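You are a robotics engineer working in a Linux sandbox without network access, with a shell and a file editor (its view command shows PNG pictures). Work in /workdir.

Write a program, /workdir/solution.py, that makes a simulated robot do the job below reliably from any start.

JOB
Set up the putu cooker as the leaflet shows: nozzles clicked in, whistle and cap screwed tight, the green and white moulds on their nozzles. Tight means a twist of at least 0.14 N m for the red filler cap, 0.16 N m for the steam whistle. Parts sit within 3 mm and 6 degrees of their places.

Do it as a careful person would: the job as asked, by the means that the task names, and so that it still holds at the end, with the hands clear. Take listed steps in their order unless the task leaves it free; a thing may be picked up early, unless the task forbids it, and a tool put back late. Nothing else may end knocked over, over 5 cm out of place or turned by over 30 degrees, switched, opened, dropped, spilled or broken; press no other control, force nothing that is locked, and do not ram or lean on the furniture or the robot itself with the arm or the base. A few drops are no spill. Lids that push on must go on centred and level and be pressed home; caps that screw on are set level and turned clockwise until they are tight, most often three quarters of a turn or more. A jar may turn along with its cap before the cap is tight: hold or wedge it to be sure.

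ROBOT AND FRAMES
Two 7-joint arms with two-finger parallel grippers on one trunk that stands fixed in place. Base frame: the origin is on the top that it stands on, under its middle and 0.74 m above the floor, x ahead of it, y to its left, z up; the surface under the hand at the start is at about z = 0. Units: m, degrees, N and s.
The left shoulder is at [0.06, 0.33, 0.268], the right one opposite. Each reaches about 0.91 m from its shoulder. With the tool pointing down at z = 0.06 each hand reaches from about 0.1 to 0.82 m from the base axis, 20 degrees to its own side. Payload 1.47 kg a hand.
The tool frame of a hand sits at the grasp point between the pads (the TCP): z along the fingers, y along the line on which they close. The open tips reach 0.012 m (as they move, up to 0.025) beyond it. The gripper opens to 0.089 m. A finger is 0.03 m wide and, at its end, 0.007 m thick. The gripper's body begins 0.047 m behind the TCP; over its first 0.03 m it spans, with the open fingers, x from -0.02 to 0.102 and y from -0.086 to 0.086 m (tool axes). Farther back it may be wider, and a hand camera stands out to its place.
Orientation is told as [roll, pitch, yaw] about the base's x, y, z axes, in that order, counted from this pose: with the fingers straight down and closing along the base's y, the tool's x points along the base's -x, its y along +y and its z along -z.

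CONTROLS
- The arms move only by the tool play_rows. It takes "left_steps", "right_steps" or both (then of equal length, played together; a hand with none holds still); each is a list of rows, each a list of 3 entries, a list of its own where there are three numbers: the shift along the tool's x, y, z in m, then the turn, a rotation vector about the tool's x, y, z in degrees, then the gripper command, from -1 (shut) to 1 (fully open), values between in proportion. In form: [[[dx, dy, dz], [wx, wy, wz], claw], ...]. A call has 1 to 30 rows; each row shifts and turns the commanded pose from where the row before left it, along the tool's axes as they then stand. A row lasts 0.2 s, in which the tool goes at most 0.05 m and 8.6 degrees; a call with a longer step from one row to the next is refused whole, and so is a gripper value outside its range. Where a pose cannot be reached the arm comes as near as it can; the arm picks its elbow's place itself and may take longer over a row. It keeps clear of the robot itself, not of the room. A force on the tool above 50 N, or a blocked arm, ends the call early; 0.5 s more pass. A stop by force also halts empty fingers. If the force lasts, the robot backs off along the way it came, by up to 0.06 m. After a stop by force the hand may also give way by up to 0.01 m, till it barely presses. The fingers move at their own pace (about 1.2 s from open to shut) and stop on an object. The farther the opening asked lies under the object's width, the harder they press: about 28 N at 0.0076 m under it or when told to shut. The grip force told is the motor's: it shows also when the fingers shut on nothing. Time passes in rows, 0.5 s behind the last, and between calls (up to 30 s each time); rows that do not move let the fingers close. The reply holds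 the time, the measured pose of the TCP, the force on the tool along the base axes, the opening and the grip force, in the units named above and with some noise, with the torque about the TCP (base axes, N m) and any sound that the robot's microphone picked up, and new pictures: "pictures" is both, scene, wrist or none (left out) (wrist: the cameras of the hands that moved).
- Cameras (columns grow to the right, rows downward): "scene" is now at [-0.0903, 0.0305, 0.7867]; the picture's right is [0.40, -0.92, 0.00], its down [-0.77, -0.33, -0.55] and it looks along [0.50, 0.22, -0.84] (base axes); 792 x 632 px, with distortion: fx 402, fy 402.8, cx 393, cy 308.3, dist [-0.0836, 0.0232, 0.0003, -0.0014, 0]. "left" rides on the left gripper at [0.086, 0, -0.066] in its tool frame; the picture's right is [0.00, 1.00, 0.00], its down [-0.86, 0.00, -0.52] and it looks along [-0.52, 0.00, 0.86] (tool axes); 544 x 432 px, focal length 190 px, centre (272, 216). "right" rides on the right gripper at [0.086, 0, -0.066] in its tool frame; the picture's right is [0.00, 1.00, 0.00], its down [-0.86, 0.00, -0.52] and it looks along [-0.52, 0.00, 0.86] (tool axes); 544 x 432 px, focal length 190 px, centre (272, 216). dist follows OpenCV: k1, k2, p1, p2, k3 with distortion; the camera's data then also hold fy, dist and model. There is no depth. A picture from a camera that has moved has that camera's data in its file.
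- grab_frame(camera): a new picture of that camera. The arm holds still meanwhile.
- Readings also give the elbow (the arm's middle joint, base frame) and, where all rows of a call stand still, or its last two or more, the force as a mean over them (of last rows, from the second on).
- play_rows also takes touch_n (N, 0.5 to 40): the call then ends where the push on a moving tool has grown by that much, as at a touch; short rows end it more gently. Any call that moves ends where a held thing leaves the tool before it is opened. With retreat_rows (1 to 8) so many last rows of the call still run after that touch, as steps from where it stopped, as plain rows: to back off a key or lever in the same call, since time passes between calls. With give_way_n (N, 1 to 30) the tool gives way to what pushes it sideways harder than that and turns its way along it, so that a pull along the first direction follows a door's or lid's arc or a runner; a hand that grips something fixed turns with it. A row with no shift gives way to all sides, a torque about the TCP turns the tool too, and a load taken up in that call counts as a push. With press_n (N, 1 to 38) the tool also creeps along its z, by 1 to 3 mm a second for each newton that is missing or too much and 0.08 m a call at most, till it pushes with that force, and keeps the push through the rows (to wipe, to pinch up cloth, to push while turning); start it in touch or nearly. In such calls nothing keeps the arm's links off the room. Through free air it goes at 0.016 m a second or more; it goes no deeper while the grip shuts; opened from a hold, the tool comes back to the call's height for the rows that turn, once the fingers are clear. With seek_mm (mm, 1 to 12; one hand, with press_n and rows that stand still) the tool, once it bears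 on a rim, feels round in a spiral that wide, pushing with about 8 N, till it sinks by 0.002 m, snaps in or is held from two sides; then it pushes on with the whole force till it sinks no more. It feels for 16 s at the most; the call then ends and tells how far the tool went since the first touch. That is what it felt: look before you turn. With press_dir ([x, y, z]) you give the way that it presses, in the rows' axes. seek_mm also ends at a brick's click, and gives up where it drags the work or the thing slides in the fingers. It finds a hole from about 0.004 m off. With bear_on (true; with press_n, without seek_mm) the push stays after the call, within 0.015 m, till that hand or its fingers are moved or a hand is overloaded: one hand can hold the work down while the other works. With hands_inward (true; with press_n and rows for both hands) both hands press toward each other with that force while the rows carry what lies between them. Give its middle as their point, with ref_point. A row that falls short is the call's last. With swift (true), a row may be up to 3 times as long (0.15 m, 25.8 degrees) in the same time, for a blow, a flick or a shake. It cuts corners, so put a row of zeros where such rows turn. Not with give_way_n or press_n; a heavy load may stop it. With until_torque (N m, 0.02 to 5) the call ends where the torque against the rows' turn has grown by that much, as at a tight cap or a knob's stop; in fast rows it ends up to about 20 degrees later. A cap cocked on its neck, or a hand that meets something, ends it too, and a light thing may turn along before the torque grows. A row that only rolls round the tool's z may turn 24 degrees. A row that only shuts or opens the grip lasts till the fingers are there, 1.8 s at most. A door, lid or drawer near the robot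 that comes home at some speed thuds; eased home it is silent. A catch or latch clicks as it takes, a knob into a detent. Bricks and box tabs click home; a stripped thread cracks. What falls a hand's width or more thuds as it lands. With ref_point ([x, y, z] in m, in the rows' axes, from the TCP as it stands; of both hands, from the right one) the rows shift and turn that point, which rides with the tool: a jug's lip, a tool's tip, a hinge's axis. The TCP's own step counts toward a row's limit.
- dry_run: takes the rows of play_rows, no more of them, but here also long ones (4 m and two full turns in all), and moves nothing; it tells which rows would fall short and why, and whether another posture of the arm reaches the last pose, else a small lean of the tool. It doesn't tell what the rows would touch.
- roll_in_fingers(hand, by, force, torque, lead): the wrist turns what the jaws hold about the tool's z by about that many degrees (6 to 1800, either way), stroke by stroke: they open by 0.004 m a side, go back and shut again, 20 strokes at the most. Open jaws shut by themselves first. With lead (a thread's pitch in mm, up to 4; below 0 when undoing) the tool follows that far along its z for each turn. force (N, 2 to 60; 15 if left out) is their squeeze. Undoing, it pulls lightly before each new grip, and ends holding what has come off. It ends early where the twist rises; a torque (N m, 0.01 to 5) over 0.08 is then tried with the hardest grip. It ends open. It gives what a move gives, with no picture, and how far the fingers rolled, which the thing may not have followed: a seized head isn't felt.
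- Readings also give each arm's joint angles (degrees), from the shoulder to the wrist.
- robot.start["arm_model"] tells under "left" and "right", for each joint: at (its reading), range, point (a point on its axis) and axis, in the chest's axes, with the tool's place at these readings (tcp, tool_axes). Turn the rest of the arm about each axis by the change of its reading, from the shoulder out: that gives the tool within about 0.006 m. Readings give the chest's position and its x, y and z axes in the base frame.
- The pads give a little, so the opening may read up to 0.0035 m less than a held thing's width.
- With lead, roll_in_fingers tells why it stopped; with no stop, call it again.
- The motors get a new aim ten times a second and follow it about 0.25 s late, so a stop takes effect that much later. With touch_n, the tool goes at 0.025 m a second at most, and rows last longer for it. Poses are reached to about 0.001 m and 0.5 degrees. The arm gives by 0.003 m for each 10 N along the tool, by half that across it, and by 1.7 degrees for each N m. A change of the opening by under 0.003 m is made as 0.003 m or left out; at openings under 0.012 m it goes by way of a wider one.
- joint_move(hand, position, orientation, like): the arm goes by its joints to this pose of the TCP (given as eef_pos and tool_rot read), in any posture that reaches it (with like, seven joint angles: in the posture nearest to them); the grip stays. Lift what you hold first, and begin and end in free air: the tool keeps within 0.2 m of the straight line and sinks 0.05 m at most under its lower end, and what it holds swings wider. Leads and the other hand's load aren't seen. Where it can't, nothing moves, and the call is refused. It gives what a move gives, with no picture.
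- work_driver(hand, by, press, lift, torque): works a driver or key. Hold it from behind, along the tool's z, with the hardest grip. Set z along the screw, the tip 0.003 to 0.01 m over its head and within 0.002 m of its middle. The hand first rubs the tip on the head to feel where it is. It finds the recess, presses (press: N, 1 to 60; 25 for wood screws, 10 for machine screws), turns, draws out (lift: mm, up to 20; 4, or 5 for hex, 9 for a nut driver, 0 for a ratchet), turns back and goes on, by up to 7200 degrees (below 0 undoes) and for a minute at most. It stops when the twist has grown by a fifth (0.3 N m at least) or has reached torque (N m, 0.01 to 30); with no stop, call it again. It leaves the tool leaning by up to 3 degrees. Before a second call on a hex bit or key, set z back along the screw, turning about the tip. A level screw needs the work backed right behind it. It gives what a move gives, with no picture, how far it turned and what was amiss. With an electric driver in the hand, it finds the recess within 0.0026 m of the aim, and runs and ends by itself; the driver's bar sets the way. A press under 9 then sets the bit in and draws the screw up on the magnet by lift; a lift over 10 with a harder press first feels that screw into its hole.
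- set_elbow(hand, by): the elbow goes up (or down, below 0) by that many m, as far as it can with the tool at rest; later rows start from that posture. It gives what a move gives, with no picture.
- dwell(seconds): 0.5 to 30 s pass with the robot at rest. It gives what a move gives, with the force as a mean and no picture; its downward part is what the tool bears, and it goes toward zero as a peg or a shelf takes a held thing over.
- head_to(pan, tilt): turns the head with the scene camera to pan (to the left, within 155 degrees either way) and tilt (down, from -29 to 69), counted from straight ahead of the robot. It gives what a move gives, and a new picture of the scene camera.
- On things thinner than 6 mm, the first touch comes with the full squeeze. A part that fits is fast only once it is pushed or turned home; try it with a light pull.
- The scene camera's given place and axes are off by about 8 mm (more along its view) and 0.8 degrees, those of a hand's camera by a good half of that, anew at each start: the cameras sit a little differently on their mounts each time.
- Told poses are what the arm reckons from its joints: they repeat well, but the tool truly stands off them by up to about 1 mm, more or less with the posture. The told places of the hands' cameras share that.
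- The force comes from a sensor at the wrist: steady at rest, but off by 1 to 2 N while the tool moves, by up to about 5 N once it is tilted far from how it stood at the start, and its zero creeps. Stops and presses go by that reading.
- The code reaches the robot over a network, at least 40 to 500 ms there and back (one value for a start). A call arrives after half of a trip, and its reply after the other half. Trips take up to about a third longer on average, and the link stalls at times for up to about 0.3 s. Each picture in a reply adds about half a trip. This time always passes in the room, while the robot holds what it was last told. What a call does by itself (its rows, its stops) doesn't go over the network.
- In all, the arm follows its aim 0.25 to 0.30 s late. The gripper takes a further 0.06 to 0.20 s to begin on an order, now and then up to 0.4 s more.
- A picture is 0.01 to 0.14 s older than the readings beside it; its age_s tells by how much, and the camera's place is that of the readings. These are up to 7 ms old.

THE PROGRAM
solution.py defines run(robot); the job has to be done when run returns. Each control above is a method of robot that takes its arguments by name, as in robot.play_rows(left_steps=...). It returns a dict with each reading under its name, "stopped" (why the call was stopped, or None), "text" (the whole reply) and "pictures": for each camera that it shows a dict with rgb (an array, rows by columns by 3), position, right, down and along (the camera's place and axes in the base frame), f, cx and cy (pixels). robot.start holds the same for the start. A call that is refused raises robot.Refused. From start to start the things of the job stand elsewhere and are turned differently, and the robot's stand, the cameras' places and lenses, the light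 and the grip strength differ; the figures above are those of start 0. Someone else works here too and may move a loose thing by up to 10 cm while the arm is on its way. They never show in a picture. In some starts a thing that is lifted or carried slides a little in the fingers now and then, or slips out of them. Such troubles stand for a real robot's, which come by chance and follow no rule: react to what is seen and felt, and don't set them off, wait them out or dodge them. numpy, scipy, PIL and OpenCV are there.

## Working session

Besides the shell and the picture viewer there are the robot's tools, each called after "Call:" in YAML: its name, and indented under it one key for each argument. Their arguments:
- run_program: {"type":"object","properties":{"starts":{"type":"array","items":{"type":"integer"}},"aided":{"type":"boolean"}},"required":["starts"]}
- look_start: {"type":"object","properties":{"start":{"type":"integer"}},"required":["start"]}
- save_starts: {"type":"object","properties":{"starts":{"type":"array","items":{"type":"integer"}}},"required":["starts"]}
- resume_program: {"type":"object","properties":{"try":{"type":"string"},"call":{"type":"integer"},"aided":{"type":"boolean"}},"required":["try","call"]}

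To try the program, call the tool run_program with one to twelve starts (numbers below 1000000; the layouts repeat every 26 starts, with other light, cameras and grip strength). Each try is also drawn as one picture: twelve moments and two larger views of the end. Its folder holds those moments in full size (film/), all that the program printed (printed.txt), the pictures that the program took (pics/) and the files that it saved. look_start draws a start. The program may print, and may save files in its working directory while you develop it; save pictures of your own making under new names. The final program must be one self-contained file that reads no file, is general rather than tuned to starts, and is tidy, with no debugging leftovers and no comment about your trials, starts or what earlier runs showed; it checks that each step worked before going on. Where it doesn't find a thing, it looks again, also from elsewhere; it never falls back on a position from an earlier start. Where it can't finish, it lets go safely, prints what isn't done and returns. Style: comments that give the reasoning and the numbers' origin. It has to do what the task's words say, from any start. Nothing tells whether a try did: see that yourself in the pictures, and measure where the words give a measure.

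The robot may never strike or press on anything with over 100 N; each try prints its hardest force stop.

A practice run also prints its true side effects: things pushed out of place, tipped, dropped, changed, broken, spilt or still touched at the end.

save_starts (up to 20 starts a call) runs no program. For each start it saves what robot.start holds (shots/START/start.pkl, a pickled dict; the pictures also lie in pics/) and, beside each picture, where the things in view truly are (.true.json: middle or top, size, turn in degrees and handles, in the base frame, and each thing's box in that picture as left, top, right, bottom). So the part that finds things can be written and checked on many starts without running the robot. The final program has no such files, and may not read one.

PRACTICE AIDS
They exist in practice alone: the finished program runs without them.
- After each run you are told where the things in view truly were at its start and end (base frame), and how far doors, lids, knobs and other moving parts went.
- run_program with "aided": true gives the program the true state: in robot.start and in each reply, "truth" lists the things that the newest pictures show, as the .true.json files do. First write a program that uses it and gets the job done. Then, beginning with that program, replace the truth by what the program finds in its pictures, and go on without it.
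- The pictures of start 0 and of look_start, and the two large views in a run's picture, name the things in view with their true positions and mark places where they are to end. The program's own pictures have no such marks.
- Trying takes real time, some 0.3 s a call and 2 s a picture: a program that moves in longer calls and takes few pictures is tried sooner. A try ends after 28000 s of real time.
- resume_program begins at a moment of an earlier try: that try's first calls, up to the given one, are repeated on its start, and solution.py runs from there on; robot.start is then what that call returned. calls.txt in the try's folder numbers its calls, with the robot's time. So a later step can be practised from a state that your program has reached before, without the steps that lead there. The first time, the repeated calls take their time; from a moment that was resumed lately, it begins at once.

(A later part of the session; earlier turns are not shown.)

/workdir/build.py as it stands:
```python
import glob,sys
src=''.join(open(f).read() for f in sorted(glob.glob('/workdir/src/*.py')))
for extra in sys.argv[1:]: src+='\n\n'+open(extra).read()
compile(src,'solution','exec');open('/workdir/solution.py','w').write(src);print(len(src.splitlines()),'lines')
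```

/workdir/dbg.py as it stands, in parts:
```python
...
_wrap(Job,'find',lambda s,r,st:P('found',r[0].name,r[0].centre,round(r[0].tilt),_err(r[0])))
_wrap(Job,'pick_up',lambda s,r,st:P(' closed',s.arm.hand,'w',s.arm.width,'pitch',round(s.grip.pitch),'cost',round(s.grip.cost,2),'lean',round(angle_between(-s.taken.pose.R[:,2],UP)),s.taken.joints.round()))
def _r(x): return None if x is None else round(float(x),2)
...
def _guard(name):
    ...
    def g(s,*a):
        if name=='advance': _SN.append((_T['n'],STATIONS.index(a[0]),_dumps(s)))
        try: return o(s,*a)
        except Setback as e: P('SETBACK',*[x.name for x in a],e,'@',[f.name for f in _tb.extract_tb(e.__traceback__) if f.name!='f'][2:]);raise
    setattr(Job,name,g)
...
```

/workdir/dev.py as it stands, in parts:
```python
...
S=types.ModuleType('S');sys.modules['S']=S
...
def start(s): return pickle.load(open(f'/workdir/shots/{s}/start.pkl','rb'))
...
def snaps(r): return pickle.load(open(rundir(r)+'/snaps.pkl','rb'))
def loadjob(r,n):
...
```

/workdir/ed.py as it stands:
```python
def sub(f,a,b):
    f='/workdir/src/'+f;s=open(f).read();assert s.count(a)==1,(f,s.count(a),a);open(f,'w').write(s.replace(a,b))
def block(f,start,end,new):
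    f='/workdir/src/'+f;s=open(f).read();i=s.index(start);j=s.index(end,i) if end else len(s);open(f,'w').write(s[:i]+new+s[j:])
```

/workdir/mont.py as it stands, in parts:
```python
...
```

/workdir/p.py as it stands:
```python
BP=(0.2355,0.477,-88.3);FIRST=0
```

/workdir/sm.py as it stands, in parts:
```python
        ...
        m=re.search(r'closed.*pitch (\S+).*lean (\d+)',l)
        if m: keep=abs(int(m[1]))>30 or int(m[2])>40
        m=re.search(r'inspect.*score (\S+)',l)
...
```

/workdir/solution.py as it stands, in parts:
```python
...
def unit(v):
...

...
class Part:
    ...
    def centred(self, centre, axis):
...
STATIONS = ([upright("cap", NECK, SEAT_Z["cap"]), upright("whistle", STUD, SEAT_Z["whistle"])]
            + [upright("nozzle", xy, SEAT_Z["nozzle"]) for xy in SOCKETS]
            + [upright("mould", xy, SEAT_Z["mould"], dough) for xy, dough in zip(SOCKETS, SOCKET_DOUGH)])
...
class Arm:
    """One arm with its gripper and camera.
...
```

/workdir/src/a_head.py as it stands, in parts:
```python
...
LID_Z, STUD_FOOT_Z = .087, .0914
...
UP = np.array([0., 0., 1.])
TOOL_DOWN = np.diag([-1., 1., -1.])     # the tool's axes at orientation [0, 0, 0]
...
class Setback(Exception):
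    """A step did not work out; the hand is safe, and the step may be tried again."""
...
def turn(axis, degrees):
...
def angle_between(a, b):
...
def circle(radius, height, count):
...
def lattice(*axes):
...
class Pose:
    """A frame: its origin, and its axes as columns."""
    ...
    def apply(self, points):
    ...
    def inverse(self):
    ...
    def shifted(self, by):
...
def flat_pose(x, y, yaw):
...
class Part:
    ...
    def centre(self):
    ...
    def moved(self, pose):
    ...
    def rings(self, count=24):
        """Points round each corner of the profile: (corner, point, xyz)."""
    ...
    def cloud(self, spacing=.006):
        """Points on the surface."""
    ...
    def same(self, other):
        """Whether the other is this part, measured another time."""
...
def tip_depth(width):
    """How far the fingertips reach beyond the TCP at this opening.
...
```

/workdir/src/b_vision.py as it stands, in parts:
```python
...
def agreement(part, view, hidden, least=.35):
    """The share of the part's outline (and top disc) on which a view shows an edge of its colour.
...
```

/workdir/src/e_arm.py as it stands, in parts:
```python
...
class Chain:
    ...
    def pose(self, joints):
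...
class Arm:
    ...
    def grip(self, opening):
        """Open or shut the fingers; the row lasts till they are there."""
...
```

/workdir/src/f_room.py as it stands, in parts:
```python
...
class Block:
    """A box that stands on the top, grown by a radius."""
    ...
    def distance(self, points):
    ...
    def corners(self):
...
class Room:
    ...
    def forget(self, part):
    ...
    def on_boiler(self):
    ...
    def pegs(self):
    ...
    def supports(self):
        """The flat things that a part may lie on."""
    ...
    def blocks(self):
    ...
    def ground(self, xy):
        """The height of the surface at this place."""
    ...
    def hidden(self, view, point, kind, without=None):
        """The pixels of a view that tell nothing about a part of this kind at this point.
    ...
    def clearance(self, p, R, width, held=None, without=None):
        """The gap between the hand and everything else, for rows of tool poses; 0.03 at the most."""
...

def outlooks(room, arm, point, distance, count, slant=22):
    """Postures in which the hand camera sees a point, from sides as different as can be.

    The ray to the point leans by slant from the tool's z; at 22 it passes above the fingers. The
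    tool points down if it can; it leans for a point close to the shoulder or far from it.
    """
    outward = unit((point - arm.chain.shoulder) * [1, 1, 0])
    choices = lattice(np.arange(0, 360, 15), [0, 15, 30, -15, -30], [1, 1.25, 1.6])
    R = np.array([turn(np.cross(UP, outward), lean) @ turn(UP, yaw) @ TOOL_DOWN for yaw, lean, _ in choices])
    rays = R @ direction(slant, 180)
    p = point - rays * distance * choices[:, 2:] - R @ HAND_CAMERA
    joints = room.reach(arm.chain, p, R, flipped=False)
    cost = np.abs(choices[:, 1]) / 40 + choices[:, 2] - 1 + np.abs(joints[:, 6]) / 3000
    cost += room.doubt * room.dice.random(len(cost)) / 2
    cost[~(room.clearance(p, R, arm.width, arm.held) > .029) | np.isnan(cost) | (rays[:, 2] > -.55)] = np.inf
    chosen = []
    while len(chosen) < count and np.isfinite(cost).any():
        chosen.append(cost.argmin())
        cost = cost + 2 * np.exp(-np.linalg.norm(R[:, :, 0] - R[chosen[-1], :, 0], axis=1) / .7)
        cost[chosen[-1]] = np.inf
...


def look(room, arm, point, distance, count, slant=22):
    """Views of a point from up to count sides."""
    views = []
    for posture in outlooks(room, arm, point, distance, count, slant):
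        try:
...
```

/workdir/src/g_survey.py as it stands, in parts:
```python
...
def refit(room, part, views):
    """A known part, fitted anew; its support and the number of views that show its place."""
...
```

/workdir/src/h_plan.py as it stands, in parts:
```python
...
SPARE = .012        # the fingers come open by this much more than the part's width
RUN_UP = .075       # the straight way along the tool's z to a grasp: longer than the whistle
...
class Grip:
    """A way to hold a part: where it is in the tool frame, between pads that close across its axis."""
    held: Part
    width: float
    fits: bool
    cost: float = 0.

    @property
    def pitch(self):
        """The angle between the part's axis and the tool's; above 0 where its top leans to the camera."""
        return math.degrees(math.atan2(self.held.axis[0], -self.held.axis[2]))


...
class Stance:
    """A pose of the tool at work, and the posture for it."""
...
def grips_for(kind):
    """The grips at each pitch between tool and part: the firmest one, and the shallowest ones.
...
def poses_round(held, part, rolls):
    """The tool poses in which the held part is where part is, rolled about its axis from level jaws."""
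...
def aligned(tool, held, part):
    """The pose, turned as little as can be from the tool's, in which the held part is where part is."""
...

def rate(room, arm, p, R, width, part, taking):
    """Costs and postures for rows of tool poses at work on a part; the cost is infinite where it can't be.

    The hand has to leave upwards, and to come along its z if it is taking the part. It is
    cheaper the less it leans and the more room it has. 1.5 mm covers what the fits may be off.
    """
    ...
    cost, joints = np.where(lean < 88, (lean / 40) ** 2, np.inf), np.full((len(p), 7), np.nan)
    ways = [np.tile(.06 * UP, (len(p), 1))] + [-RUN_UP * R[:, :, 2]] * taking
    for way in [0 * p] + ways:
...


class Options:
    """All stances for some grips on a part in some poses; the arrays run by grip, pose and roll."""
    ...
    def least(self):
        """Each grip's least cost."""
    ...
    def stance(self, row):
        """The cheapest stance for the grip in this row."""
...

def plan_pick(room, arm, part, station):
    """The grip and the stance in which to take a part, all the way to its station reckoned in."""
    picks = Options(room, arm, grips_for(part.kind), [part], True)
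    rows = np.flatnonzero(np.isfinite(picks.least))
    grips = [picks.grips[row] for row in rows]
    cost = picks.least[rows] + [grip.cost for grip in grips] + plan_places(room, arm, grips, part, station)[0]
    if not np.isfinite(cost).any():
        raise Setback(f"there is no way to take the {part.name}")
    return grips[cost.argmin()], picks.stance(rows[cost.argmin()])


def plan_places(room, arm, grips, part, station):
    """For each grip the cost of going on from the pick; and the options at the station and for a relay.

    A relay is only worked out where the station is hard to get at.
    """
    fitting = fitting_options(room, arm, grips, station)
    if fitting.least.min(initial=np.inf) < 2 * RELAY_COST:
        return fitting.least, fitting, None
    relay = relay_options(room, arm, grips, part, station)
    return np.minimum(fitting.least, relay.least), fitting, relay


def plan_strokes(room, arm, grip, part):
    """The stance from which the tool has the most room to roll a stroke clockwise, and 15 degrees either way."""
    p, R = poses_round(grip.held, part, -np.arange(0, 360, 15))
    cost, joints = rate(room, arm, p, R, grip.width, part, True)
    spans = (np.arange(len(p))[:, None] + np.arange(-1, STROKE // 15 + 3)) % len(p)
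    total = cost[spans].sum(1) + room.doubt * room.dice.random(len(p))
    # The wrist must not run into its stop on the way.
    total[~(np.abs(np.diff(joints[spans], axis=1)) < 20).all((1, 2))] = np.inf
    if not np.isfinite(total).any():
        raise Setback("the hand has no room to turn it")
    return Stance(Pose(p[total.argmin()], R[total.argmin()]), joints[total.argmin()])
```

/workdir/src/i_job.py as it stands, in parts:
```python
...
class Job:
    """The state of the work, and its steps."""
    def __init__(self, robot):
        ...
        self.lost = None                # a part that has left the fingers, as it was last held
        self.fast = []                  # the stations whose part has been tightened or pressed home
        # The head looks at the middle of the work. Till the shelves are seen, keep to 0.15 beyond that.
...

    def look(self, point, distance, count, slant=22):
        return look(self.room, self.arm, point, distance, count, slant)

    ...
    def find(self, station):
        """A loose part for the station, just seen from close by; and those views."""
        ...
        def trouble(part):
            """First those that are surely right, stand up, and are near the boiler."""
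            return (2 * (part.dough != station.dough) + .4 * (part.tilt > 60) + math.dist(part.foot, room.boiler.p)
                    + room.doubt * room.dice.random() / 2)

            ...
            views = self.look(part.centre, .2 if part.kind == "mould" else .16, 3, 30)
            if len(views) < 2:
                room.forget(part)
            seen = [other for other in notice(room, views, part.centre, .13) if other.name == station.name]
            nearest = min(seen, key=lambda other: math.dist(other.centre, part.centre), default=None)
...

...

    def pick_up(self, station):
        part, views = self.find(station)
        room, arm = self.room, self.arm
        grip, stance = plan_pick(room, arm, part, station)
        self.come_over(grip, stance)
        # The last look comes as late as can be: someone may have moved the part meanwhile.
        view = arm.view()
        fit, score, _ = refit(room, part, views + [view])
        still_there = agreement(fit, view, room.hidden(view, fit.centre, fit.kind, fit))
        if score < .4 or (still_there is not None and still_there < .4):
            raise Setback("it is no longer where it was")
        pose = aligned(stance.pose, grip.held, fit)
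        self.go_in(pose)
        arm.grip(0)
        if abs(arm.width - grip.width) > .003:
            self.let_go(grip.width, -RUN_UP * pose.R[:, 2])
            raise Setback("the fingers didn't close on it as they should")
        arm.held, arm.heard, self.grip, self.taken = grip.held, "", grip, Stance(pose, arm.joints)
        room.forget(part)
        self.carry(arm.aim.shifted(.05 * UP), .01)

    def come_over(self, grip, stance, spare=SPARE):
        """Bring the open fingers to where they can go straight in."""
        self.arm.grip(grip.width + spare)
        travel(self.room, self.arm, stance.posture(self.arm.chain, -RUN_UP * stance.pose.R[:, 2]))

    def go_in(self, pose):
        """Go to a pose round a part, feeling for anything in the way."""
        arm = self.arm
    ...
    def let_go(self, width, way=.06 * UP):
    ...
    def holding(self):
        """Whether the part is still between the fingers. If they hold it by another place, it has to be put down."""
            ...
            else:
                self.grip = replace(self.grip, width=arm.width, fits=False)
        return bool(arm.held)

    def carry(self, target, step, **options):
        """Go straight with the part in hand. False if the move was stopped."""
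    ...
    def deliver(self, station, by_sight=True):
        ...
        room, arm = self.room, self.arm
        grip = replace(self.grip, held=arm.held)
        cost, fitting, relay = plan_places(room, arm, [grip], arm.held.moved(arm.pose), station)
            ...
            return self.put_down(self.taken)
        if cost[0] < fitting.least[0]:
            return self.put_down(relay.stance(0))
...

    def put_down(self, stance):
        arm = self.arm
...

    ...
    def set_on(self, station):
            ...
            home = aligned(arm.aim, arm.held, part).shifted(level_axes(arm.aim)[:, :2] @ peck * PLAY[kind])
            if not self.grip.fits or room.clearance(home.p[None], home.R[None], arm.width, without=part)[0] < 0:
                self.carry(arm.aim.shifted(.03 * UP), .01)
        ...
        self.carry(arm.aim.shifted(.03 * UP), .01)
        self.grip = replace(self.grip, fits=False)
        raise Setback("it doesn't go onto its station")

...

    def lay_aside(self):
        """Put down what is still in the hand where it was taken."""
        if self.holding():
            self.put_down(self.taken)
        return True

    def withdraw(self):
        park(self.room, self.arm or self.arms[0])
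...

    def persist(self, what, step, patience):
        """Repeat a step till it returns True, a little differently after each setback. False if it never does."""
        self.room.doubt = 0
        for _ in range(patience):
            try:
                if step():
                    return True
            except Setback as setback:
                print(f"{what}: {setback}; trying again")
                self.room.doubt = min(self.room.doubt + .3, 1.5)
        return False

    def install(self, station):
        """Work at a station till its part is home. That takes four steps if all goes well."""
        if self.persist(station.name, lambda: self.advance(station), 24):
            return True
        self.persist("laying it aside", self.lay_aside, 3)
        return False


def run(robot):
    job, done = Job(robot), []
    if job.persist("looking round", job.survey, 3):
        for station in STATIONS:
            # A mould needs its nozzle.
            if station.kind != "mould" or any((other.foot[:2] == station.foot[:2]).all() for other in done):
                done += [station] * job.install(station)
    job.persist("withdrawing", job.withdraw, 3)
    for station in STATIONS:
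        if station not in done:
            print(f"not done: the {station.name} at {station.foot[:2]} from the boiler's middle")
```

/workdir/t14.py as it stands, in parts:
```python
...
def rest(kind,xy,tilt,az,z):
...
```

View /workdir/start0/pics/000_scene.png

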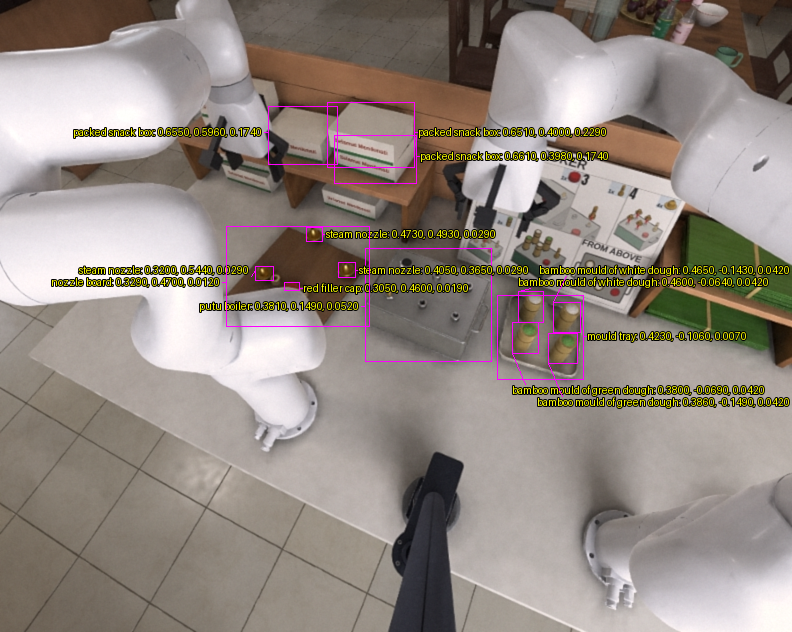

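```bash
cd /workdir && cat >> dev.py <<'EOF'
def plan_img(room,extra=(),centre=(.3,.2),span=.5,size=700):
    im=np.full((size,size,3),255,np.uint8);k=size/2/span
    px=lambda P:np.round(np.stack([size/2-(np.asarray(P)[...,1]-centre[1])*k,size/2-(np.asarray(P)[...,0]-centre[0])*k],-1)).astype(np.int32)
    for b in room.blocks()+([S.Block(room.tray,S.TRAY_HALF,0)] if room.tray else []):
        if b.radius: cv2.circle(im,tuple(map(int,px(b.base.p))),int(b.radius*k),(90,90,90),1)
        else: cv2.polylines(im,[cv2.convexHull(px(b.corners()))],True,(90,90,90),1)
    for p in room.loose+room.pegs()+room.on_boiler():
        for q in px(p.cloud(.002)): cv2.circle(im,tuple(map(int,q)),0,{'cap':(0,0,255),'peg':(120,160,200),'mould':(0,160,0)}.get(p.kind,(0,140,200)))
    for P,c in extra: cv2.polylines(im,[cv2.convexHull(px(P))],True,c,1)
    return im
EOF
cat > t27.py <<'EOF'
from dev import *
ims=[]
for r,n in (('027_start10',112),('027_start11',400)):
    job,st=loadjob(r,n);room=job.room;room.doubt=0
    part=[p for p in room.loose if p.kind==st.kind and p.tilt>60][0];print(r,part.centre,part.axis,room.boiler.inverse().apply(part.centre))
    for arm in job.arms:
        G=S.grips_for(part.kind);t=time.time()
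        n=np.zeros(4,int)
        for g in G:
            p,R=S.poses_round(g.held,part,np.arange(0,360,15));ok=-R[:,2,2]>.03;p,R=p[ok],R[ok];n[0]+=len(p)
            if not len(p): continue
            ok=room.clearance(p,R,g.width+S.SPARE,without=part)>.0015;p,R=p[ok],R[ok];n[1]+=len(p)
            if not len(p): continue
            c,j=S.rate(room,arm,p,R,g.width,part,True);n[2]+=np.isfinite(c).sum()
        print(arm.hand,n,time.time()-t)
        try: g,sta=S.plan_pick(room,arm,part,st);print('  ',g.pitch,g.width,S.angle_between(-sta.pose.R[:,2],S.UP),sta.joints)
        except S.Setback as e: print('  ',e)
    ims.append(plan_img(room,centre=part.centre,span=.25,size=500))
cv2.imwrite('m.png',np.hstack(ims))
EOF
python3 t27.py
```

```text
027_start10 [0.1721 0.3222 0.0121] [ 0.5776 -0.81   -0.1011] [ 0.178  -0.3115  0.0121]
left [2474    4    0    0] 1.0007264614105225
   there is no way to take the whistle
right [2474    4    3    0] 1.0278701782226562
   -40.0 0.015 55.802436496391685 [  69.4569   42.8749    0.      101.1717   93.6648   43.4311 -134.8872]
027_start11 [0.3851 0.271  0.0151] [-0.2221 -0.8096 -0.5434] [-0.1359  0.022   0.0151]
left [1763    5    5    0] 0.5792019367218018
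   there is no way to take the nozzle
right [1763    5    1    0] 0.6344699859619141
   there is no way to take the nozzle
```

View /workdir/m.png

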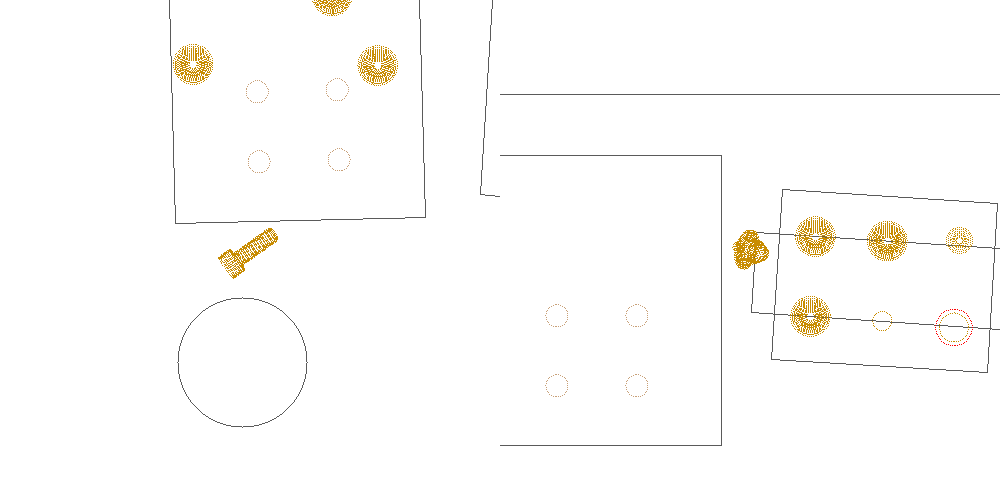

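```bash
cd /workdir && cat > e1.py <<'EOF'
from ed import *
sub('h_plan.py','''    """A way to hold a part: where it is in the tool frame, between pads that close across its axis."""
    held: Part
    width: float
    fits: bool
    cost: float = 0.
''','''    """A way to hold a part: where it is in the tool frame, between pads that close across its axis.

    In a rough grip the part sits as it happens to, and can only be put down again.
    """
    held: Part
    width: float
    fits: bool
    cost: float = 0.
    rough: bool = False
''')
sub('h_plan.py','''def rate(room, arm, p, R, width, part, taking):
    """Costs and postures for rows of tool poses at work on a part; the cost is infinite where it can't be.

    The hand has to leave upwards, and to come along its z if it is taking the part. It is
''','''def rate(room, arm, p, R, width, part, taking, lifting=True):
    """Costs and postures for rows of tool poses at work on a part; the cost is infinite where it can't be.

    The hand has to come along its z if it is taking the part, and to leave upwards if lifting. It is
''')
sub('h_plan.py',"ways = [np.tile(.06 * UP, (len(p), 1))] + [","ways = [np.tile(.06 * UP, (len(p), 1))] * lifting + [")
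block('h_plan.py','def plan_pick(','def plan_places','''def plan_pick(room, arm, part, station):
    """The grip and the stance in which to take a part, all the way to its station reckoned in; or None."""
    picks = Options(room, arm, grips_for(part.kind), [part], True)
    rows = np.flatnonzero(np.isfinite(picks.least))
    grips = [picks.grips[row] for row in rows]
    cost = picks.least[rows] + [grip.cost for grip in grips] + plan_places(room, arm, grips, part, station)[0]
    return (grips[cost.argmin()], picks.stance(rows[cost.argmin()])) if np.isfinite(cost).any() else None


def plan_rough_pick(room, arm, part):
    """The same for a part in a tight place, only to draw it out: the pads close on it from any narrow side."""
    angles = lattice(range(-20, 21, 10), range(-75, 76, 15), range(0, 360, 15))
    tools = Rotation.from_euler("xyz", angles, degrees=True).as_matrix() @ TOOL_DOWN
    cloud = part.cloud(.003)
    middle = cloud.mean(0)
    across = (cloud - middle) @ tools[:, :, 1].T
    widths, offsets = np.ceil(np.ptp(across, axis=0) / .007) * .007, (across.max(0) + across.min(0)) / 2
    plans = []
    for width in np.unique(widths[widths < .045]):
        rows, side, depth = lattice(np.flatnonzero(widths == width), [-.008, 0, .008], [.002, .006, .010]).T
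        R = tools[rows.astype(int)]
        p = middle + (R @ np.column_stack([side, offsets[rows.astype(int)], depth - tip_depth(width)])[..., None])[..., 0]
        # The tips reach up to 2 mm farther as the fingers shut.
        cost, joints = rate(room, arm, p + .001 * R[:, :, 2], R, width, part, True, lifting=False)
        cost += (np.abs(side) - 2 * depth + width) / .01 + room.doubt * room.dice.random(len(cost))
        best = cost.argmin()
        if np.isfinite(cost[best]):
            pose = Pose(p[best], R[best])
            plans.append((Grip(part.moved(pose.inverse()), width, False, cost[best], True), Stance(pose, joints[best])))
    return min(plans, key=lambda plan: plan[0].cost, default=None)


def plan_rough_place(room, arm, grip, taken):
    """The stance that puts a part down as it lay, but in a free place; failing that, the one that took it."""
    part = grip.held.moved(taken.pose)
    under = flat_pose(*part.centre[:2], 0).shifted(part.rings()[..., 2].min() * UP)
    poses = [Pose(spot, turn(UP, yaw)) @ under.inverse() @ taken.pose
             for spot in free_spots(room, arm, part) for yaw in range(0, 360, 15)]
    if not poses:
        return taken
    cost, joints = rate(room, arm, np.array([pose.p for pose in poses]), np.array([pose.R for pose in poses]),
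                        grip.width, part, False)
    return Stance(poses[cost.argmin()], joints[cost.argmin()]) if np.isfinite(cost).any() else taken


''')
EOF
python3 e1.py; cat > t28.py <<'EOF'
from t14 import *
def rough(room,arms,part):
    out=[]
    for arm in arms:
        t=time.time();pl=S.plan_rough_pick(room,arm,part)
        if pl:
            g,sta=pl;put=S.plan_rough_place(room,arm,g,sta)
            out.append(f"{arm.hand} c{g.cost:.1f} w{g.width:.3f} lean{S.angle_between(-sta.pose.R[:,2],S.UP):.0f} put{put is not sta} {time.time()-t:.1f}s")
        else: out.append(f'{arm.hand} none {time.time()-t:.1f}s')
    return out
for r,n in (('027_start10',112),('027_start11',400)):
    job,st=loadjob(r,n);room=job.room;room.doubt=0
    part=[p for p in room.loose if p.kind==st.kind and p.tilt>60][0]
    print(rough(room,job.arms,part))
EOF
python3 t28.py
```

```text
['left c5.0 w0.028 lean31 putTrue 0.3s', 'right c5.0 w0.028 lean31 putTrue 0.3s']
['left c6.2 w0.042 lean18 putTrue 0.9s', 'right none 0.7s']
```

```bash
cd /workdir && cat > t29.py <<'EOF'
from t14 import *
import copy
seed=int(sys.argv[1]);rng=np.random.default_rng(seed);run=sys.argv[2];N=int(sys.argv[3])
SN=snaps(run);ims=[]
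res=[]
base,_=loadjob(run,SN[0][0]);im=None
pts=[]
while len(res)<N:
    job,st=loadjob(run,SN[rng.integers(len(SN))][0]);room=job.room;room.doubt=0
    if any(p.same(st) for p in room.fitted): continue
    tilt={'cap':[0,0,90],'whistle':[96],'nozzle':[35,123],'mould':[90]}[st.kind];tilt=rng.choice(tilt)
    xy=np.array([rng.uniform(.1,room.back+.0),room.boiler.p[1]+rng.uniform(-.42,.5)])
    part=rest(st.kind,xy,tilt,rng.uniform(0,360),room.ground(xy));part=S.replace(part,dough=st.dough)
    cl=part.cloud(.003)
    solid=room.supports()+[S.Block(b.base,b.half,b.height,.055) for b in room.robot]+[b for b in room.blocks() if b.height>.2 and not b.radius]
    if min(b.distance(cl).min() for b in solid)<-.0005: continue
    d=S.cKDTree(room.cloud()).query(cl)[0].min()
    if d<.002: continue
    near=min(d,min(b.distance(cl).min() for b in solid if b.height>.02 and b.height!=room.ground(xy)))
    if near>.03: continue      # only tight places
    room.loose.append(part)
    sp=st.moved(room.boiler).foot
    arms=sorted(job.arms,key=lambda a:max(.6,*(np.linalg.norm((p-a.chain.shoulder)[:2]) for p in (part.foot,sp)))-.01*(a.hand=='left'))
    r='exact' if S.plan_pick(room,arms[0],part,st) else 'rough' if S.plan_rough_pick(room,arms[0],part) else 'other' if S.plan_rough_pick(room,arms[1],part) else 'none'
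    res.append(r);pts.append((cl,{'exact':(0,200,0),'rough':(255,0,0),'other':(255,0,255),'none':(0,0,255)}[r]))
    if r=='none': print(st.kind,tilt,part.centre,room.boiler.inverse().apply(part.centre),round(near,3))
from collections import Counter
print(Counter(res));cv2.imwrite(f'm{seed}.png',plan_img(base.room,pts,centre=(.3,base.room.boiler.p[1]+.05),span=.5,size=800)[130:620])
EOF
(OMP_NUM_THREADS=1 timeout 550 python3 t29.py 1 027_start13 110 > o1.txt &  OMP_NUM_THREADS=1 timeout 550 python3 t29.py 2 027_start14 110 > o2.txt; wait); cat o1.txt o2.txt; python3 -c "
import cv2,numpy as np
cv2.imwrite('m.png',np.vstack([cv2.imread('m1.png'),cv2.imread('m2.png')]))"
```

```text
whistle 96 [ 0.4377 -0.1139  0.0112] [0.1636 0.048  0.0112] 0.011
nozzle 123 [0.4838 0.1721 0.0146] [-0.1234  0.101   0.0146] 0.004
mould 90 [ 0.5073 -0.3579  0.0179] [0.4059 0.1205 0.0179] 0.004
cap 0 [ 0.4981 -0.081   0.0081] [0.1319 0.1091 0.0081] 0.016
mould 90 [0.5013 0.0123 0.0179] [0.0357 0.1188 0.0179] 0.013
whistle 96 [0.2963 0.1783 0.0112] [-0.1328 -0.0844  0.0112] 0.009
mould 90 [ 0.2581 -0.0195  0.0179] [ 0.0649 -0.1253  0.0179] 0.019
mould 90 [0.5201 0.0369 0.0179] [0.0114 0.1378 0.0179] 0.008
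whistle 96 [ 0.4909 -0.0649  0.0112] [0.1162 0.1026 0.0112] 0.0
cap 90 [ 0.5297 -0.0031  0.0183] [0.055  0.1429 0.0183] 0.0
cap 90 [0.4908 0.0003 0.0183] [0.0505 0.1042 0.0183] -0.0
Counter({'exact': 88, 'rough': 11, 'none': 11})
whistle 96 [0.5326 0.5533 0.0112] [-0.2356 -0.4127  0.0112] 0.002
whistle 96 [0.5201 0.2531 0.0111] [-0.1693 -0.1198  0.0111] 0.006
mould 90 [0.3123 0.2114 0.0179] [ 0.0427 -0.115   0.0179] 0.007
nozzle 35 [0.523  0.1591 0.0177] [-0.1554 -0.0263  0.0177] 0.009
whistle 96 [0.3992 0.0034 0.0112] [-0.0054  0.1041  0.0112] 0.006
whistle 96 [0.5165 0.1765 0.0112] [-0.152  -0.045   0.0112] 0.02
mould 90 [ 0.1454 -0.2731  0.0179] [0.293  0.332  0.0179] 0.023
cap 90 [ 0.52   -0.0206  0.0183] [-0.1198  0.1499  0.0183] 0.007
nozzle 35 [0.5154 0.165  0.0177] [-0.1489 -0.0334  0.0177] 0.012
nozzle 123 [0.4945 0.1543 0.0147] [-0.1265 -0.0266  0.0147] 0.001
mould 90 [0.5199 0.1538 0.0179] [-0.151  -0.0216  0.0179] 0.004
nozzle 35 [0.507  0.1159 0.0177] [-0.132   0.0134  0.0177] 0.004
whistle 96 [0.5207 0.3562 0.0112] [-0.1885 -0.221   0.0112] 0.007
mould 90 [0.5166 0.1774 0.0179] [-0.1521 -0.046   0.0179] 0.004
Counter({'exact': 87, 'none': 14, 'rough': 9})
```

View /workdir/m.png

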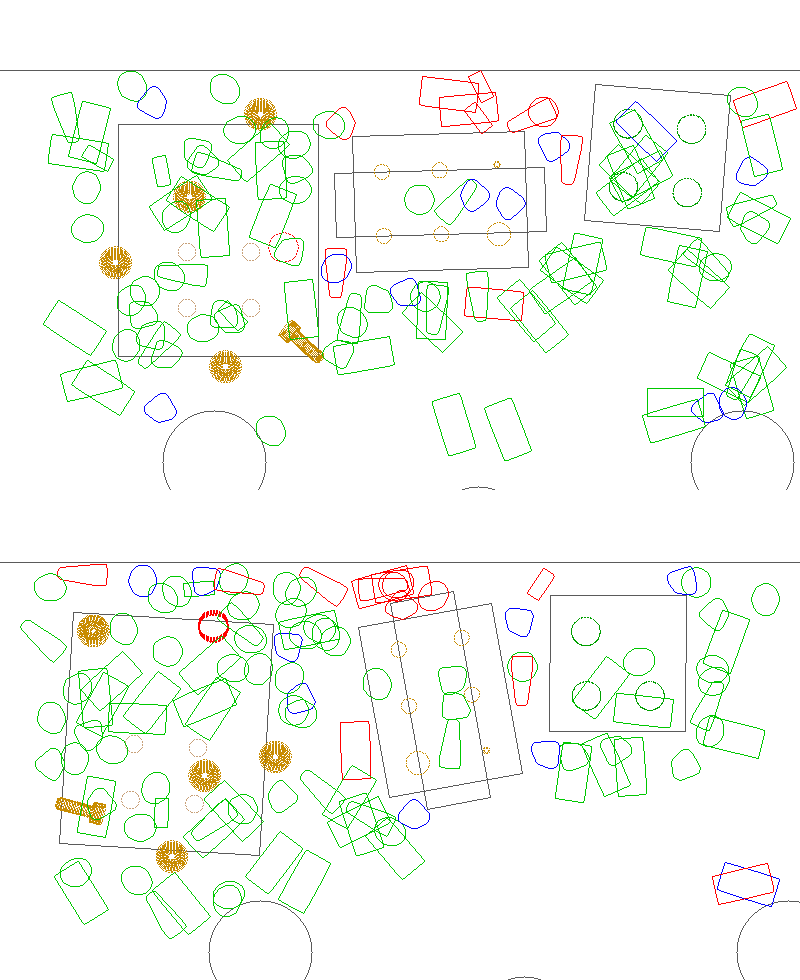

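```bash
cd /workdir && cat > e1.py <<'EOF'
from ed import *
block('h_plan.py','def plan_rough_pick(','def plan_rough_place','''def plan_rough_pick(room, arm, part):
    """The same for a part in a tight place, only to draw it out: the pads just close on it, from any side.

    Narrow, deep and central grips are the safer ones.
    """
    angles = lattice(range(-20, 21, 10), range(-75, 76, 15), range(0, 360, 15))
    tools = Rotation.from_euler("xyz", angles, degrees=True).as_matrix() @ TOOL_DOWN
    middle, jaws = part.cloud().mean(0), tools[:, :, 1]
    across = (part.cloud() - middle) @ jaws.T
    widths, offsets = np.ceil(np.ptp(across, axis=0) / .007) * .007, (across.max(0) + across.min(0)) / 2
    # A long part would slew out of pads that meet it at a slant.
    square = (widths < .045) | ((np.abs(jaws @ part.axis) > .97) & (widths < .08))
    plans = []
    for width in np.unique(widths[square]):
        rows, side, depth = lattice(np.flatnonzero(square & (widths == width)), [-.008, 0, .008], [.002, .006, .01]).T
        R, shifts = tools[rows.astype(int)], np.column_stack([side, offsets[rows.astype(int)], depth - tip_depth(width)])
        p = middle + (R @ shifts[..., None])[..., 0]
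        advance = tip_depth(width - .004) - tip_depth(width + SPARE)    # of the tips as they shut
        cost, joints = rate(room, arm, p + advance * R[:, :, 2], R, width, part, True, lifting=False)
        cost += (width - 2 * depth + np.abs(side)) / .01 + room.doubt * room.dice.random(len(cost))
        best = cost.argmin()
        if np.isfinite(cost[best]):
            pose = Pose(p[best], R[best])
            plans.append((Grip(part.moved(pose.inverse()), width, False, cost[best], True), Stance(pose, joints[best])))
    return min(plans, key=lambda plan: plan[0].cost, default=None)


''')
block('i_job.py','    def pick_up(self','    def come_over','''    def pick_up(self, station):
        part, views = self.find(station)
        room, arm = self.room, self.arm
        # After two misses, the part is first drawn out into the open.
        self.misses += 1
        plan = (self.misses % 3 and plan_pick(room, arm, part, station)) or plan_rough_pick(room, arm, part)
        if not plan:
            raise Setback("there is no way to take it")
        grip, stance = plan
        self.come_over(grip, stance)
        # The last look comes as late as can be: someone may have moved the part meanwhile.
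        view = arm.view()
        fit, score, _ = refit(room, part, views + [view])
        still_there = agreement(fit, view, room.hidden(view, fit.centre, fit.kind, fit))
        if score < .4 or (still_there is not None and still_there < .4):
            raise Setback("it is no longer where it was")
        pose = aligned(stance.pose, grip.held, fit)
        self.go_in(pose)
        arm.grip(0)
        if not (.01 if grip.rough else grip.width - .003) < arm.width < grip.width + .003:
            self.let_go(grip.width, -RUN_UP * pose.R[:, 2])
            raise Setback("the fingers didn't close on it as they should")
        self.grip, self.taken = replace(grip, width=arm.width) if grip.rough else grip, Stance(pose, arm.joints)
        arm.held, arm.heard, self.misses = grip.held, "", 0
        room.forget(part)
        self.carry(arm.aim.shifted(-RUN_UP * pose.R[:, 2] if grip.rough else .05 * UP), .01)

''')
sub('i_job.py','''        self.fast = []  ''','''        self.misses = 0                 # the tries at taking a part since one was last taken
        self.fast = []  ''')
sub('i_job.py',"width=arm.width, fits=False)","width=arm.width, rough=True)")
block('i_job.py','        grip = replace(self.grip, held=arm.held)','        if cost[0] < fitting.least[0]','''        if self.grip.rough:
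            return self.lay_aside()
        grip = replace(self.grip, held=arm.held)
        cost, fitting, relay = plan_places(room, arm, [grip], arm.held.moved(arm.pose), station)
        if not np.isfinite(cost[0]):
            return self.lay_aside()
''')
block('i_job.py','    def lay_aside','    def withdraw','')
sub('i_job.py','''    def put_down(self, stance):''','''    def lay_aside(self):
        """Put down what is in the hand as it lay when it was taken."""
        if self.holding():
            self.put_down(plan_rough_place(self.room, self.arm, self.grip, self.taken))
        return True

    def put_down(self, stance):''')
sub('i_job.py',"if not self.grip.fits or room.clearance","if self.grip.rough or room.clearance")
sub('i_job.py',"self.grip = replace(self.grip, fits=False)","self.grip = replace(self.grip, rough=True)")
sub('i_job.py','''            """First those that are surely right, stand up, and are near the boiler."""
            return (2 * (part.dough != station.dough) + .4 * (part.tilt > 60) + math.dist(part.foot, room.boiler.p)
                    + room.doubt * room.dice.random() / 2)''','''            """First any that is in the way on the lid; then those that are surely right, stand up, and are near."""
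            return (3 * (part.centre[2] < LID_Z) + 2 * (part.dough != station.dough) + .4 * (part.tilt > 60)
                    + math.dist(part.foot, room.boiler.p) + room.doubt * room.dice.random() / 2)''')
EOF
python3 e1.py; sed -i "s/ else 'other' if S.plan_rough_pick(room,arms\[1\],part)//" t29.py
(OMP_NUM_THREADS=1 timeout 550 python3 t29.py 1 027_start13 110 > o1.txt 2>&1 &  OMP_NUM_THREADS=1 timeout 550 python3 t29.py 2 027_start14 110 > o2.txt 2>&1; wait); cat o1.txt o2.txt
```

```text
nozzle 123 [0.4838 0.1721 0.0146] [-0.1234  0.101   0.0146] 0.004
cap 0 [ 0.4981 -0.081   0.0081] [0.1319 0.1091 0.0081] 0.016
mould 90 [0.5013 0.0123 0.0179] [0.0357 0.1188 0.0179] 0.013
whistle 96 [0.2963 0.1783 0.0112] [-0.1328 -0.0844  0.0112] 0.009
mould 90 [0.5201 0.0369 0.0179] [0.0114 0.1378 0.0179] 0.008
whistle 96 [ 0.4909 -0.0649  0.0112] [0.1162 0.1026 0.0112] 0.0
cap 90 [ 0.5297 -0.0031  0.0183] [0.055  0.1429 0.0183] 0.0
cap 90 [0.4908 0.0003 0.0183] [0.0505 0.1042 0.0183] -0.0
Counter({'exact': 88, 'rough': 14, 'none': 8})
whistle 96 [0.5326 0.5533 0.0112] [-0.2356 -0.4127  0.0112] 0.002
whistle 96 [0.5201 0.2531 0.0111] [-0.1693 -0.1198  0.0111] 0.006
nozzle 35 [0.523  0.1591 0.0177] [-0.1554 -0.0263  0.0177] 0.009
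whistle 96 [0.3992 0.0034 0.0112] [-0.0054  0.1041  0.0112] 0.006
whistle 96 [0.5165 0.1765 0.0112] [-0.152  -0.045   0.0112] 0.02
cap 90 [ 0.52   -0.0206  0.0183] [-0.1198  0.1499  0.0183] 0.007
nozzle 35 [0.5154 0.165  0.0177] [-0.1489 -0.0334  0.0177] 0.012
nozzle 123 [0.4945 0.1543 0.0147] [-0.1265 -0.0266  0.0147] 0.001
mould 90 [0.5199 0.1538 0.0179] [-0.151  -0.0216  0.0179] 0.004
nozzle 35 [0.507  0.1159 0.0177] [-0.132   0.0134  0.0177] 0.004
mould 90 [0.5166 0.1774 0.0179] [-0.1521 -0.046   0.0179] 0.004
Counter({'exact': 87, 'rough': 12, 'none': 11})
```

```bash
cd /workdir && cat > e1.py <<'EOF'
from ed import *
sub('f_room.py','''def outlooks(room, arm, point, distance, count, slant=22):''','''def outlooks(room, arm, point, distance, count, slant, face):''')
sub('f_room.py','''    tool points down if it can; it leans for a point close to the shoulder or far from it.
    """
    outward = unit((point - arm.chain.shoulder) * [1, 1, 0])
''','''    tool points down if it can; it leans for a point close to the shoulder or far from it, or to
    see an upright face whose normal is given.
    """
    outward = unit((point - arm.chain.shoulder if face is None else face) * [1, 1, 0])
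''')
sub('f_room.py','''    cost += room.doubt * room.dice.random(len(cost)) / 2
''','''    cost += room.doubt * room.dice.random(len(cost)) / 2 + (0 if face is None else 5 * rays @ face)
''')
sub('f_room.py','def look(room, arm, point, distance, count, slant=22):','def look(room, arm, point, distance, count, slant=22, face=None):')
sub('f_room.py','outlooks(room, arm, point, distance, count, slant):','outlooks(room, arm, point, distance, count, slant, face):')
sub('i_job.py','''    def look(self, point, distance, count, slant=22):
        return look(self.room, self.arm, point, distance, count, slant)''','''    def look(self, *where, **how):
        return look(self.room, self.arm, *where, **how)''')
sub('i_job.py','''            if len(views) < 2:
                room.forget(part)
''','''            if part.kind == "mould" and part.tilt > 45:
                # Only its ends tell which is the top, and which dough it holds.
                views += [view for end in (-1, 1) for view in self.look(part.centre, .2, 1, face=end * part.axis)]
            if len(views) < 2:
                room.forget(part)
''')
sub('i_job.py','''        self.grip = replace(self.grip, rough=True)
        raise''','''        self.grip = replace(self.grip, rough=True)
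        if kind == "cap":
            # Its outline doesn't tell which way up it is, and it may have turned over in a fall.
            arm.held = arm.held.centred(arm.held.centre, -arm.held.axis)
        raise''')
block('i_job.py','    def persist(',None,'''    def persist(self, what, step, patience):
        """Repeat a step till it returns True, a little differently after each setback; patience limits those.

        A refused call, or a fit that breaks down on an odd picture, is a setback like any other.
        """
        self.room.doubt = setbacks = 0
        for _ in range(3 * patience):
            try:
                if step():
                    return True
            except (Setback, self.arms[0].robot.Refused, ValueError, cv2.error) as setback:
                print(f"{what}: {setback}")
                setbacks += 1
                self.room.doubt = min(.3 * setbacks, 1.5)
                if setbacks == patience:
                    break
        return False

    def install(self, station):
        """Work at a station till its part is home. That takes four steps if all goes well."""
        if self.persist(station.name, lambda: self.advance(station), 12):
            return True
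        self.persist("laying it aside", self.lay_aside, 3)
        return False


def run(robot):
    job, done = Job(robot), dict.fromkeys(STATIONS, False)
    nozzles, moulds = STATIONS[2:6], STATIONS[6:]
    if job.persist("looking round", job.survey, 3):
        for station in STATIONS[:6]:
            done[station] = job.install(station)
        # The moulds only stand on their nozzles, so a second round makes sure that they still do.
        for nozzle, mould in 2 * list(zip(nozzles, moulds)):
            done[mould] = done[nozzle] and job.install(mould)
    job.persist("withdrawing", job.withdraw, 3)
    for station in STATIONS:
        if not done[station]:
            print(f"not done: the {station.name} at {station.foot[:2]} from the boiler's middle")
''')
EOF
python3 e1.py; python3 - <<'EOF'
s=open('/workdir/dbg.py').read()
s=s.replace("except Setback as e: P('SETBACK'","except Exception as e: P('SETBACK','' if isinstance(e,Setback) else _tb.format_exc(),'w',s.arm and s.arm.width")
s=s.replace("P(' closed',s.arm.hand,","P(' closed','ROUGH'*s.grip.rough,s.arm.hand,")
open('/workdir/dbg.py','w').write(s)
s=open('/workdir/sm.py').read()
s=s.replace("keep=abs(int(m[1]))>30 or int(m[2])>40","keep=abs(int(m[1]))>30 or int(m[2])>40 or 'ROUGH' in l")
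open('/workdir/sm.py','w').write(s)
EOF
cat > inj.py <<'EOF'
# ---- development only: let parts fall on the way, to practise finding and taking them again
_I={'rng':None,'done':set(),'armed':None}
_dl,_sw=Job.deliver,Arm.swing
def _deliver(s,st,**k):
    if _I['rng'] is None:
        _I['rng']=r=np.random.default_rng(int(s.middle[1]*1e6)%100000+SALT);_I['which']=WHICH(r)
    i=STATIONS.index(st)
    if i in _I['which'] and i not in _I['done'] and not s.grip.rough:
        _I['done'].add(i);r=_I['rng']
        _I['armed']=(s.arm.pose.p,st.moved(s.room.boiler).foot,r.uniform(0,1.1))
    try: return _dl(s,st,**k)
    finally: _I['armed']=None
def _swing(s,joints,halvings=3):
    if _I['armed'] and s.held:
        a,b,f=_I['armed']
        for t in np.linspace(.05,1,20):
            q=s.joints+t*(joints-s.joints);p=s.chain.pose(q).p
            if np.linalg.norm((p-b)[:2])<=max((1-f)*np.linalg.norm((a-b)[:2]),.012):
                _I['armed']=None;_sw(s,q);P('INJECT drop',s.held.name,s.held.moved(s.pose).centre,round(f,2));s.grip(.07);s.grip(0);s.stopped='the held thing left the tool';return False
    return _sw(s,joints,halvings)
Job.deliver,Arm.swing=_deliver,_swing
EOF
echo "SALT=0
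WHICH=lambda r:{0,1,int(r.integers(2,6)),int(r.integers(6,8)),int(r.integers(8,10))}" > p.py
python3 build.py && cp solution.py clean_ctx6.py
```

```text
2081 lines
```

Call:
run_program:
  starts: [10,11]
  aided: false

```text
start 10: the program ran to its end; ended at 1284 s after 710 calls; force stops 0; side effects: none; picture: runs/028_start10/film.png
truly, at the start (base frame, m): putu boiler middle [0.331, 0.001, 0.052], turned 177.0 degrees; bamboo mould of green dough middle [0.369, -0.238, 0.042], turned -103.0 degrees; bamboo mould of white dough middle [0.447, -0.256, 0.042], turned -103.0 degrees; bamboo mould of white dough middle [0.429, -0.334, 0.042], turned -103.0 degrees; bamboo mould of green dough middle [0.351, -0.315, 0.042], turned -103.0 degrees; steam nozzle middle [0.449, 0.383, 0.029], turned 150.0 degrees; steam nozzle middle [0.357, 0.195, 0.029], turned -168.0 degrees; steam nozzle middle [0.358, 0.38, 0.029], turned -111.0 degrees; steam nozzle middle [0.427, 0.241, 0.029], turned 40.0 degrees; red filler cap middle [0.209, 0.233, 0.019], turned -166.0 degrees; steam whistle middle [0.209, 0.352, 0.021], turned -68.0 degrees; packed snack box middle [0.651, 0.25, 0.229], turned -90.0 degrees; nozzle board middle [0.345, 0.276, 0.012], turned -88.0 degrees; packed snack box middle [0.661, 0.248, 0.174], turned -92.0 degrees; leaflet middle [0.641, -0.133, 0.133], turned -93.0 degrees; mould tray middle [0.399, -0.286, 0.007], turned -103.0 degrees
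truly, at the end (base frame, m): putu boiler middle [0.331, 0.001, 0.052], turned 177.0 degrees; bamboo mould of green dough middle [0.33, -0.039, 0.14], turned 61.0 degrees; bamboo mould of white dough middle [0.401, -0.043, 0.14], turned -74.0 degrees; bamboo mould of white dough middle [0.334, 0.041, 0.14], turned -73.0 degrees; bamboo mould of green dough middle [0.406, 0.037, 0.14], turned -89.0 degrees; steam nozzle middle [0.406, 0.037, 0.106], turned 105.0 degrees; steam nozzle middle [0.401, -0.043, 0.106], turned -125.0 degrees; steam nozzle middle [0.334, 0.041, 0.106], turned -109.0 degrees; steam nozzle middle [0.329, -0.039, 0.106], turned 25.0 degrees; red filler cap middle [0.262, 0.047, 0.094], turned 31.0 degrees; steam whistle middle [0.172, 0.32, 0.011], turned 38.0 degrees; red checked towel middle [0.101, -0.682, 0.023], its own corners [[0.197, -0.628, 0.01], [0.129, -0.706, 0.001], [0.009, -0.77, 0.001], [0.134, -0.628, 0.02]], 20% lying open
whistle: the fingers didn't close on it as they should
whistle: the fingers didn't close on it as they should
whistle: the fingers didn't close on it as they should
whistle: the fingers didn't close on it as they should
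whistle: the fingers didn't close on it as they should
whistle: the fingers didn't close on it as they should
whistle: the fingers didn't close on it as they should
whistle: the fingers didn't close on it as they should
whistle: the fingers didn't close on it as they should
whistle: the fingers didn't close on it as they should
whistle: the fingers didn't close on it as they should
whistle: the fingers didn't close on it as they should
not done: the whistle at [0.072  0.0452] from the boiler's middle

start 11: the program ran to its end; ended at 1243 s after 630 calls; force stops 0; side effects: none; picture: runs/028_start11/film.png
truly, at the start (base frame, m): putu boiler middle [0.355, 0.138, 0.052], turned -93.0 degrees; bamboo mould of green dough middle [0.374, -0.104, 0.042], turned -75.0 degrees; bamboo mould of white dough middle [0.451, -0.083, 0.042], turned -75.0 degrees; bamboo mould of white dough middle [0.472, -0.161, 0.042], turned -75.0 degrees; bamboo mould of green dough middle [0.394, -0.181, 0.042], turned -75.0 degrees; steam nozzle middle [0.358, 0.536, 0.029], turned 153.0 degrees; steam nozzle middle [0.235, 0.564, 0.019], turned -103.0 degrees; steam nozzle middle [0.278, 0.481, 0.029], turned -69.0 degrees; steam nozzle middle [0.235, 0.334, 0.029], turned 147.0 degrees; red filler cap middle [0.441, 0.32, 0.019], turned -16.0 degrees; steam whistle middle [0.436, 0.386, 0.021], turned -123.0 degrees; leaflet middle [0.655, -0.03, 0.133], turned -90.0 degrees; mould tray middle [0.423, -0.132, 0.007], turned -75.0 degrees
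truly, at the end (base frame, m): putu boiler middle [0.355, 0.138, 0.052], turned -93.0 degrees; bamboo mould of green dough middle [0.395, 0.135, 0.14], turned 150.0 degrees; bamboo mould of white dough middle [0.399, 0.207, 0.14], turned 15.0 degrees; bamboo mould of white dough middle [0.315, 0.139, 0.14], turned 91.0 degrees; bamboo mould of green dough middle [0.32, 0.211, 0.14], turned 60.0 degrees; steam nozzle middle [0.319, 0.212, 0.106], turned -87.0 degrees; steam nozzle middle [0.315, 0.14, 0.106], turned 32.0 degrees; steam nozzle middle [0.395, 0.136, 0.106], turned -128.0 degrees; steam nozzle middle [0.398, 0.208, 0.106], turned 27.0 degrees; red filler cap middle [0.309, 0.068, 0.094], turned 135.0 degrees; steam whistle middle [0.396, 0.064, 0.121], turned -53.0 degrees; red checked towel middle [0.101, -0.532, 0.023], its own corners [[0.197, -0.478, 0.01], [0.129, -0.556, 0.001], [0.009, -0.62, 0.001], [0.134, -0.478, 0.02]], 20% lying open
white mould: the arm was stopped on its way: stopped (right hand): the held thing left the tool; the commanded pose is now the measured one
```

```bash
cd /workdir; ls runs/028_start10; sed -n 108,135p runs/028_start10/calls.txt | cut -c1-330; ls runs/028_start10/pics | sed -n 55,80p | tr '\n' ' '
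```

```text
calls.txt
film
film.png
pics
printed.txt
solution.py
108 265.9 s joint_move
109 266.0 s grab_frame
110 267.9 s joint_move
111 268.0 s grab_frame
112 271.6 s play_rows
113 274.4 s joint_move
114 277.2 s joint_move
115 277.2 s grab_frame
116 278.2 s play_rows
117 281.4 s play_rows
118 282.8 s play_rows
119 284.2 s play_rows
120 285.8 s play_rows
121 288.6 s joint_move
122 288.7 s grab_frame
123 290.1 s joint_move
124 291.5 s joint_move
125 291.6 s grab_frame
126 293.6 s joint_move
127 295.6 s joint_move
128 295.6 s grab_frame
129 298.4 s play_rows
130 301.0 s joint_move
131 303.6 s joint_move
132 306.2 s joint_move
133 306.2 s grab_frame
134 307.2 s play_rows
135 310.6 s play_rows
129_left.json 129_left.png 131_left.json 131_left.png 133_left.json 133_left.png 137_left.json 137_left.png 139_left.json 139_left.png 143_left.json 143_left.png 151_left.json 151_left.png 154_left.json 154_left.png 158_left.json 158_left.png 163_left.json 163_left.png 171_left.json 171_left.png 174_left.json 174_left.png 176_left.json 176_left.png 
```

```bash
cd /workdir && cat > solution.py <<'EOF'
def run(robot):
    print(robot.start['text'][:1500])
    robot.grab_frame(camera='left')
    r=robot.play_rows(left_steps=[[[0,0,0],[0,0,0],-1]]);print(r['text'][:700])
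    robot.grab_frame(camera='left')
EOF
```

```text
(no output)
```

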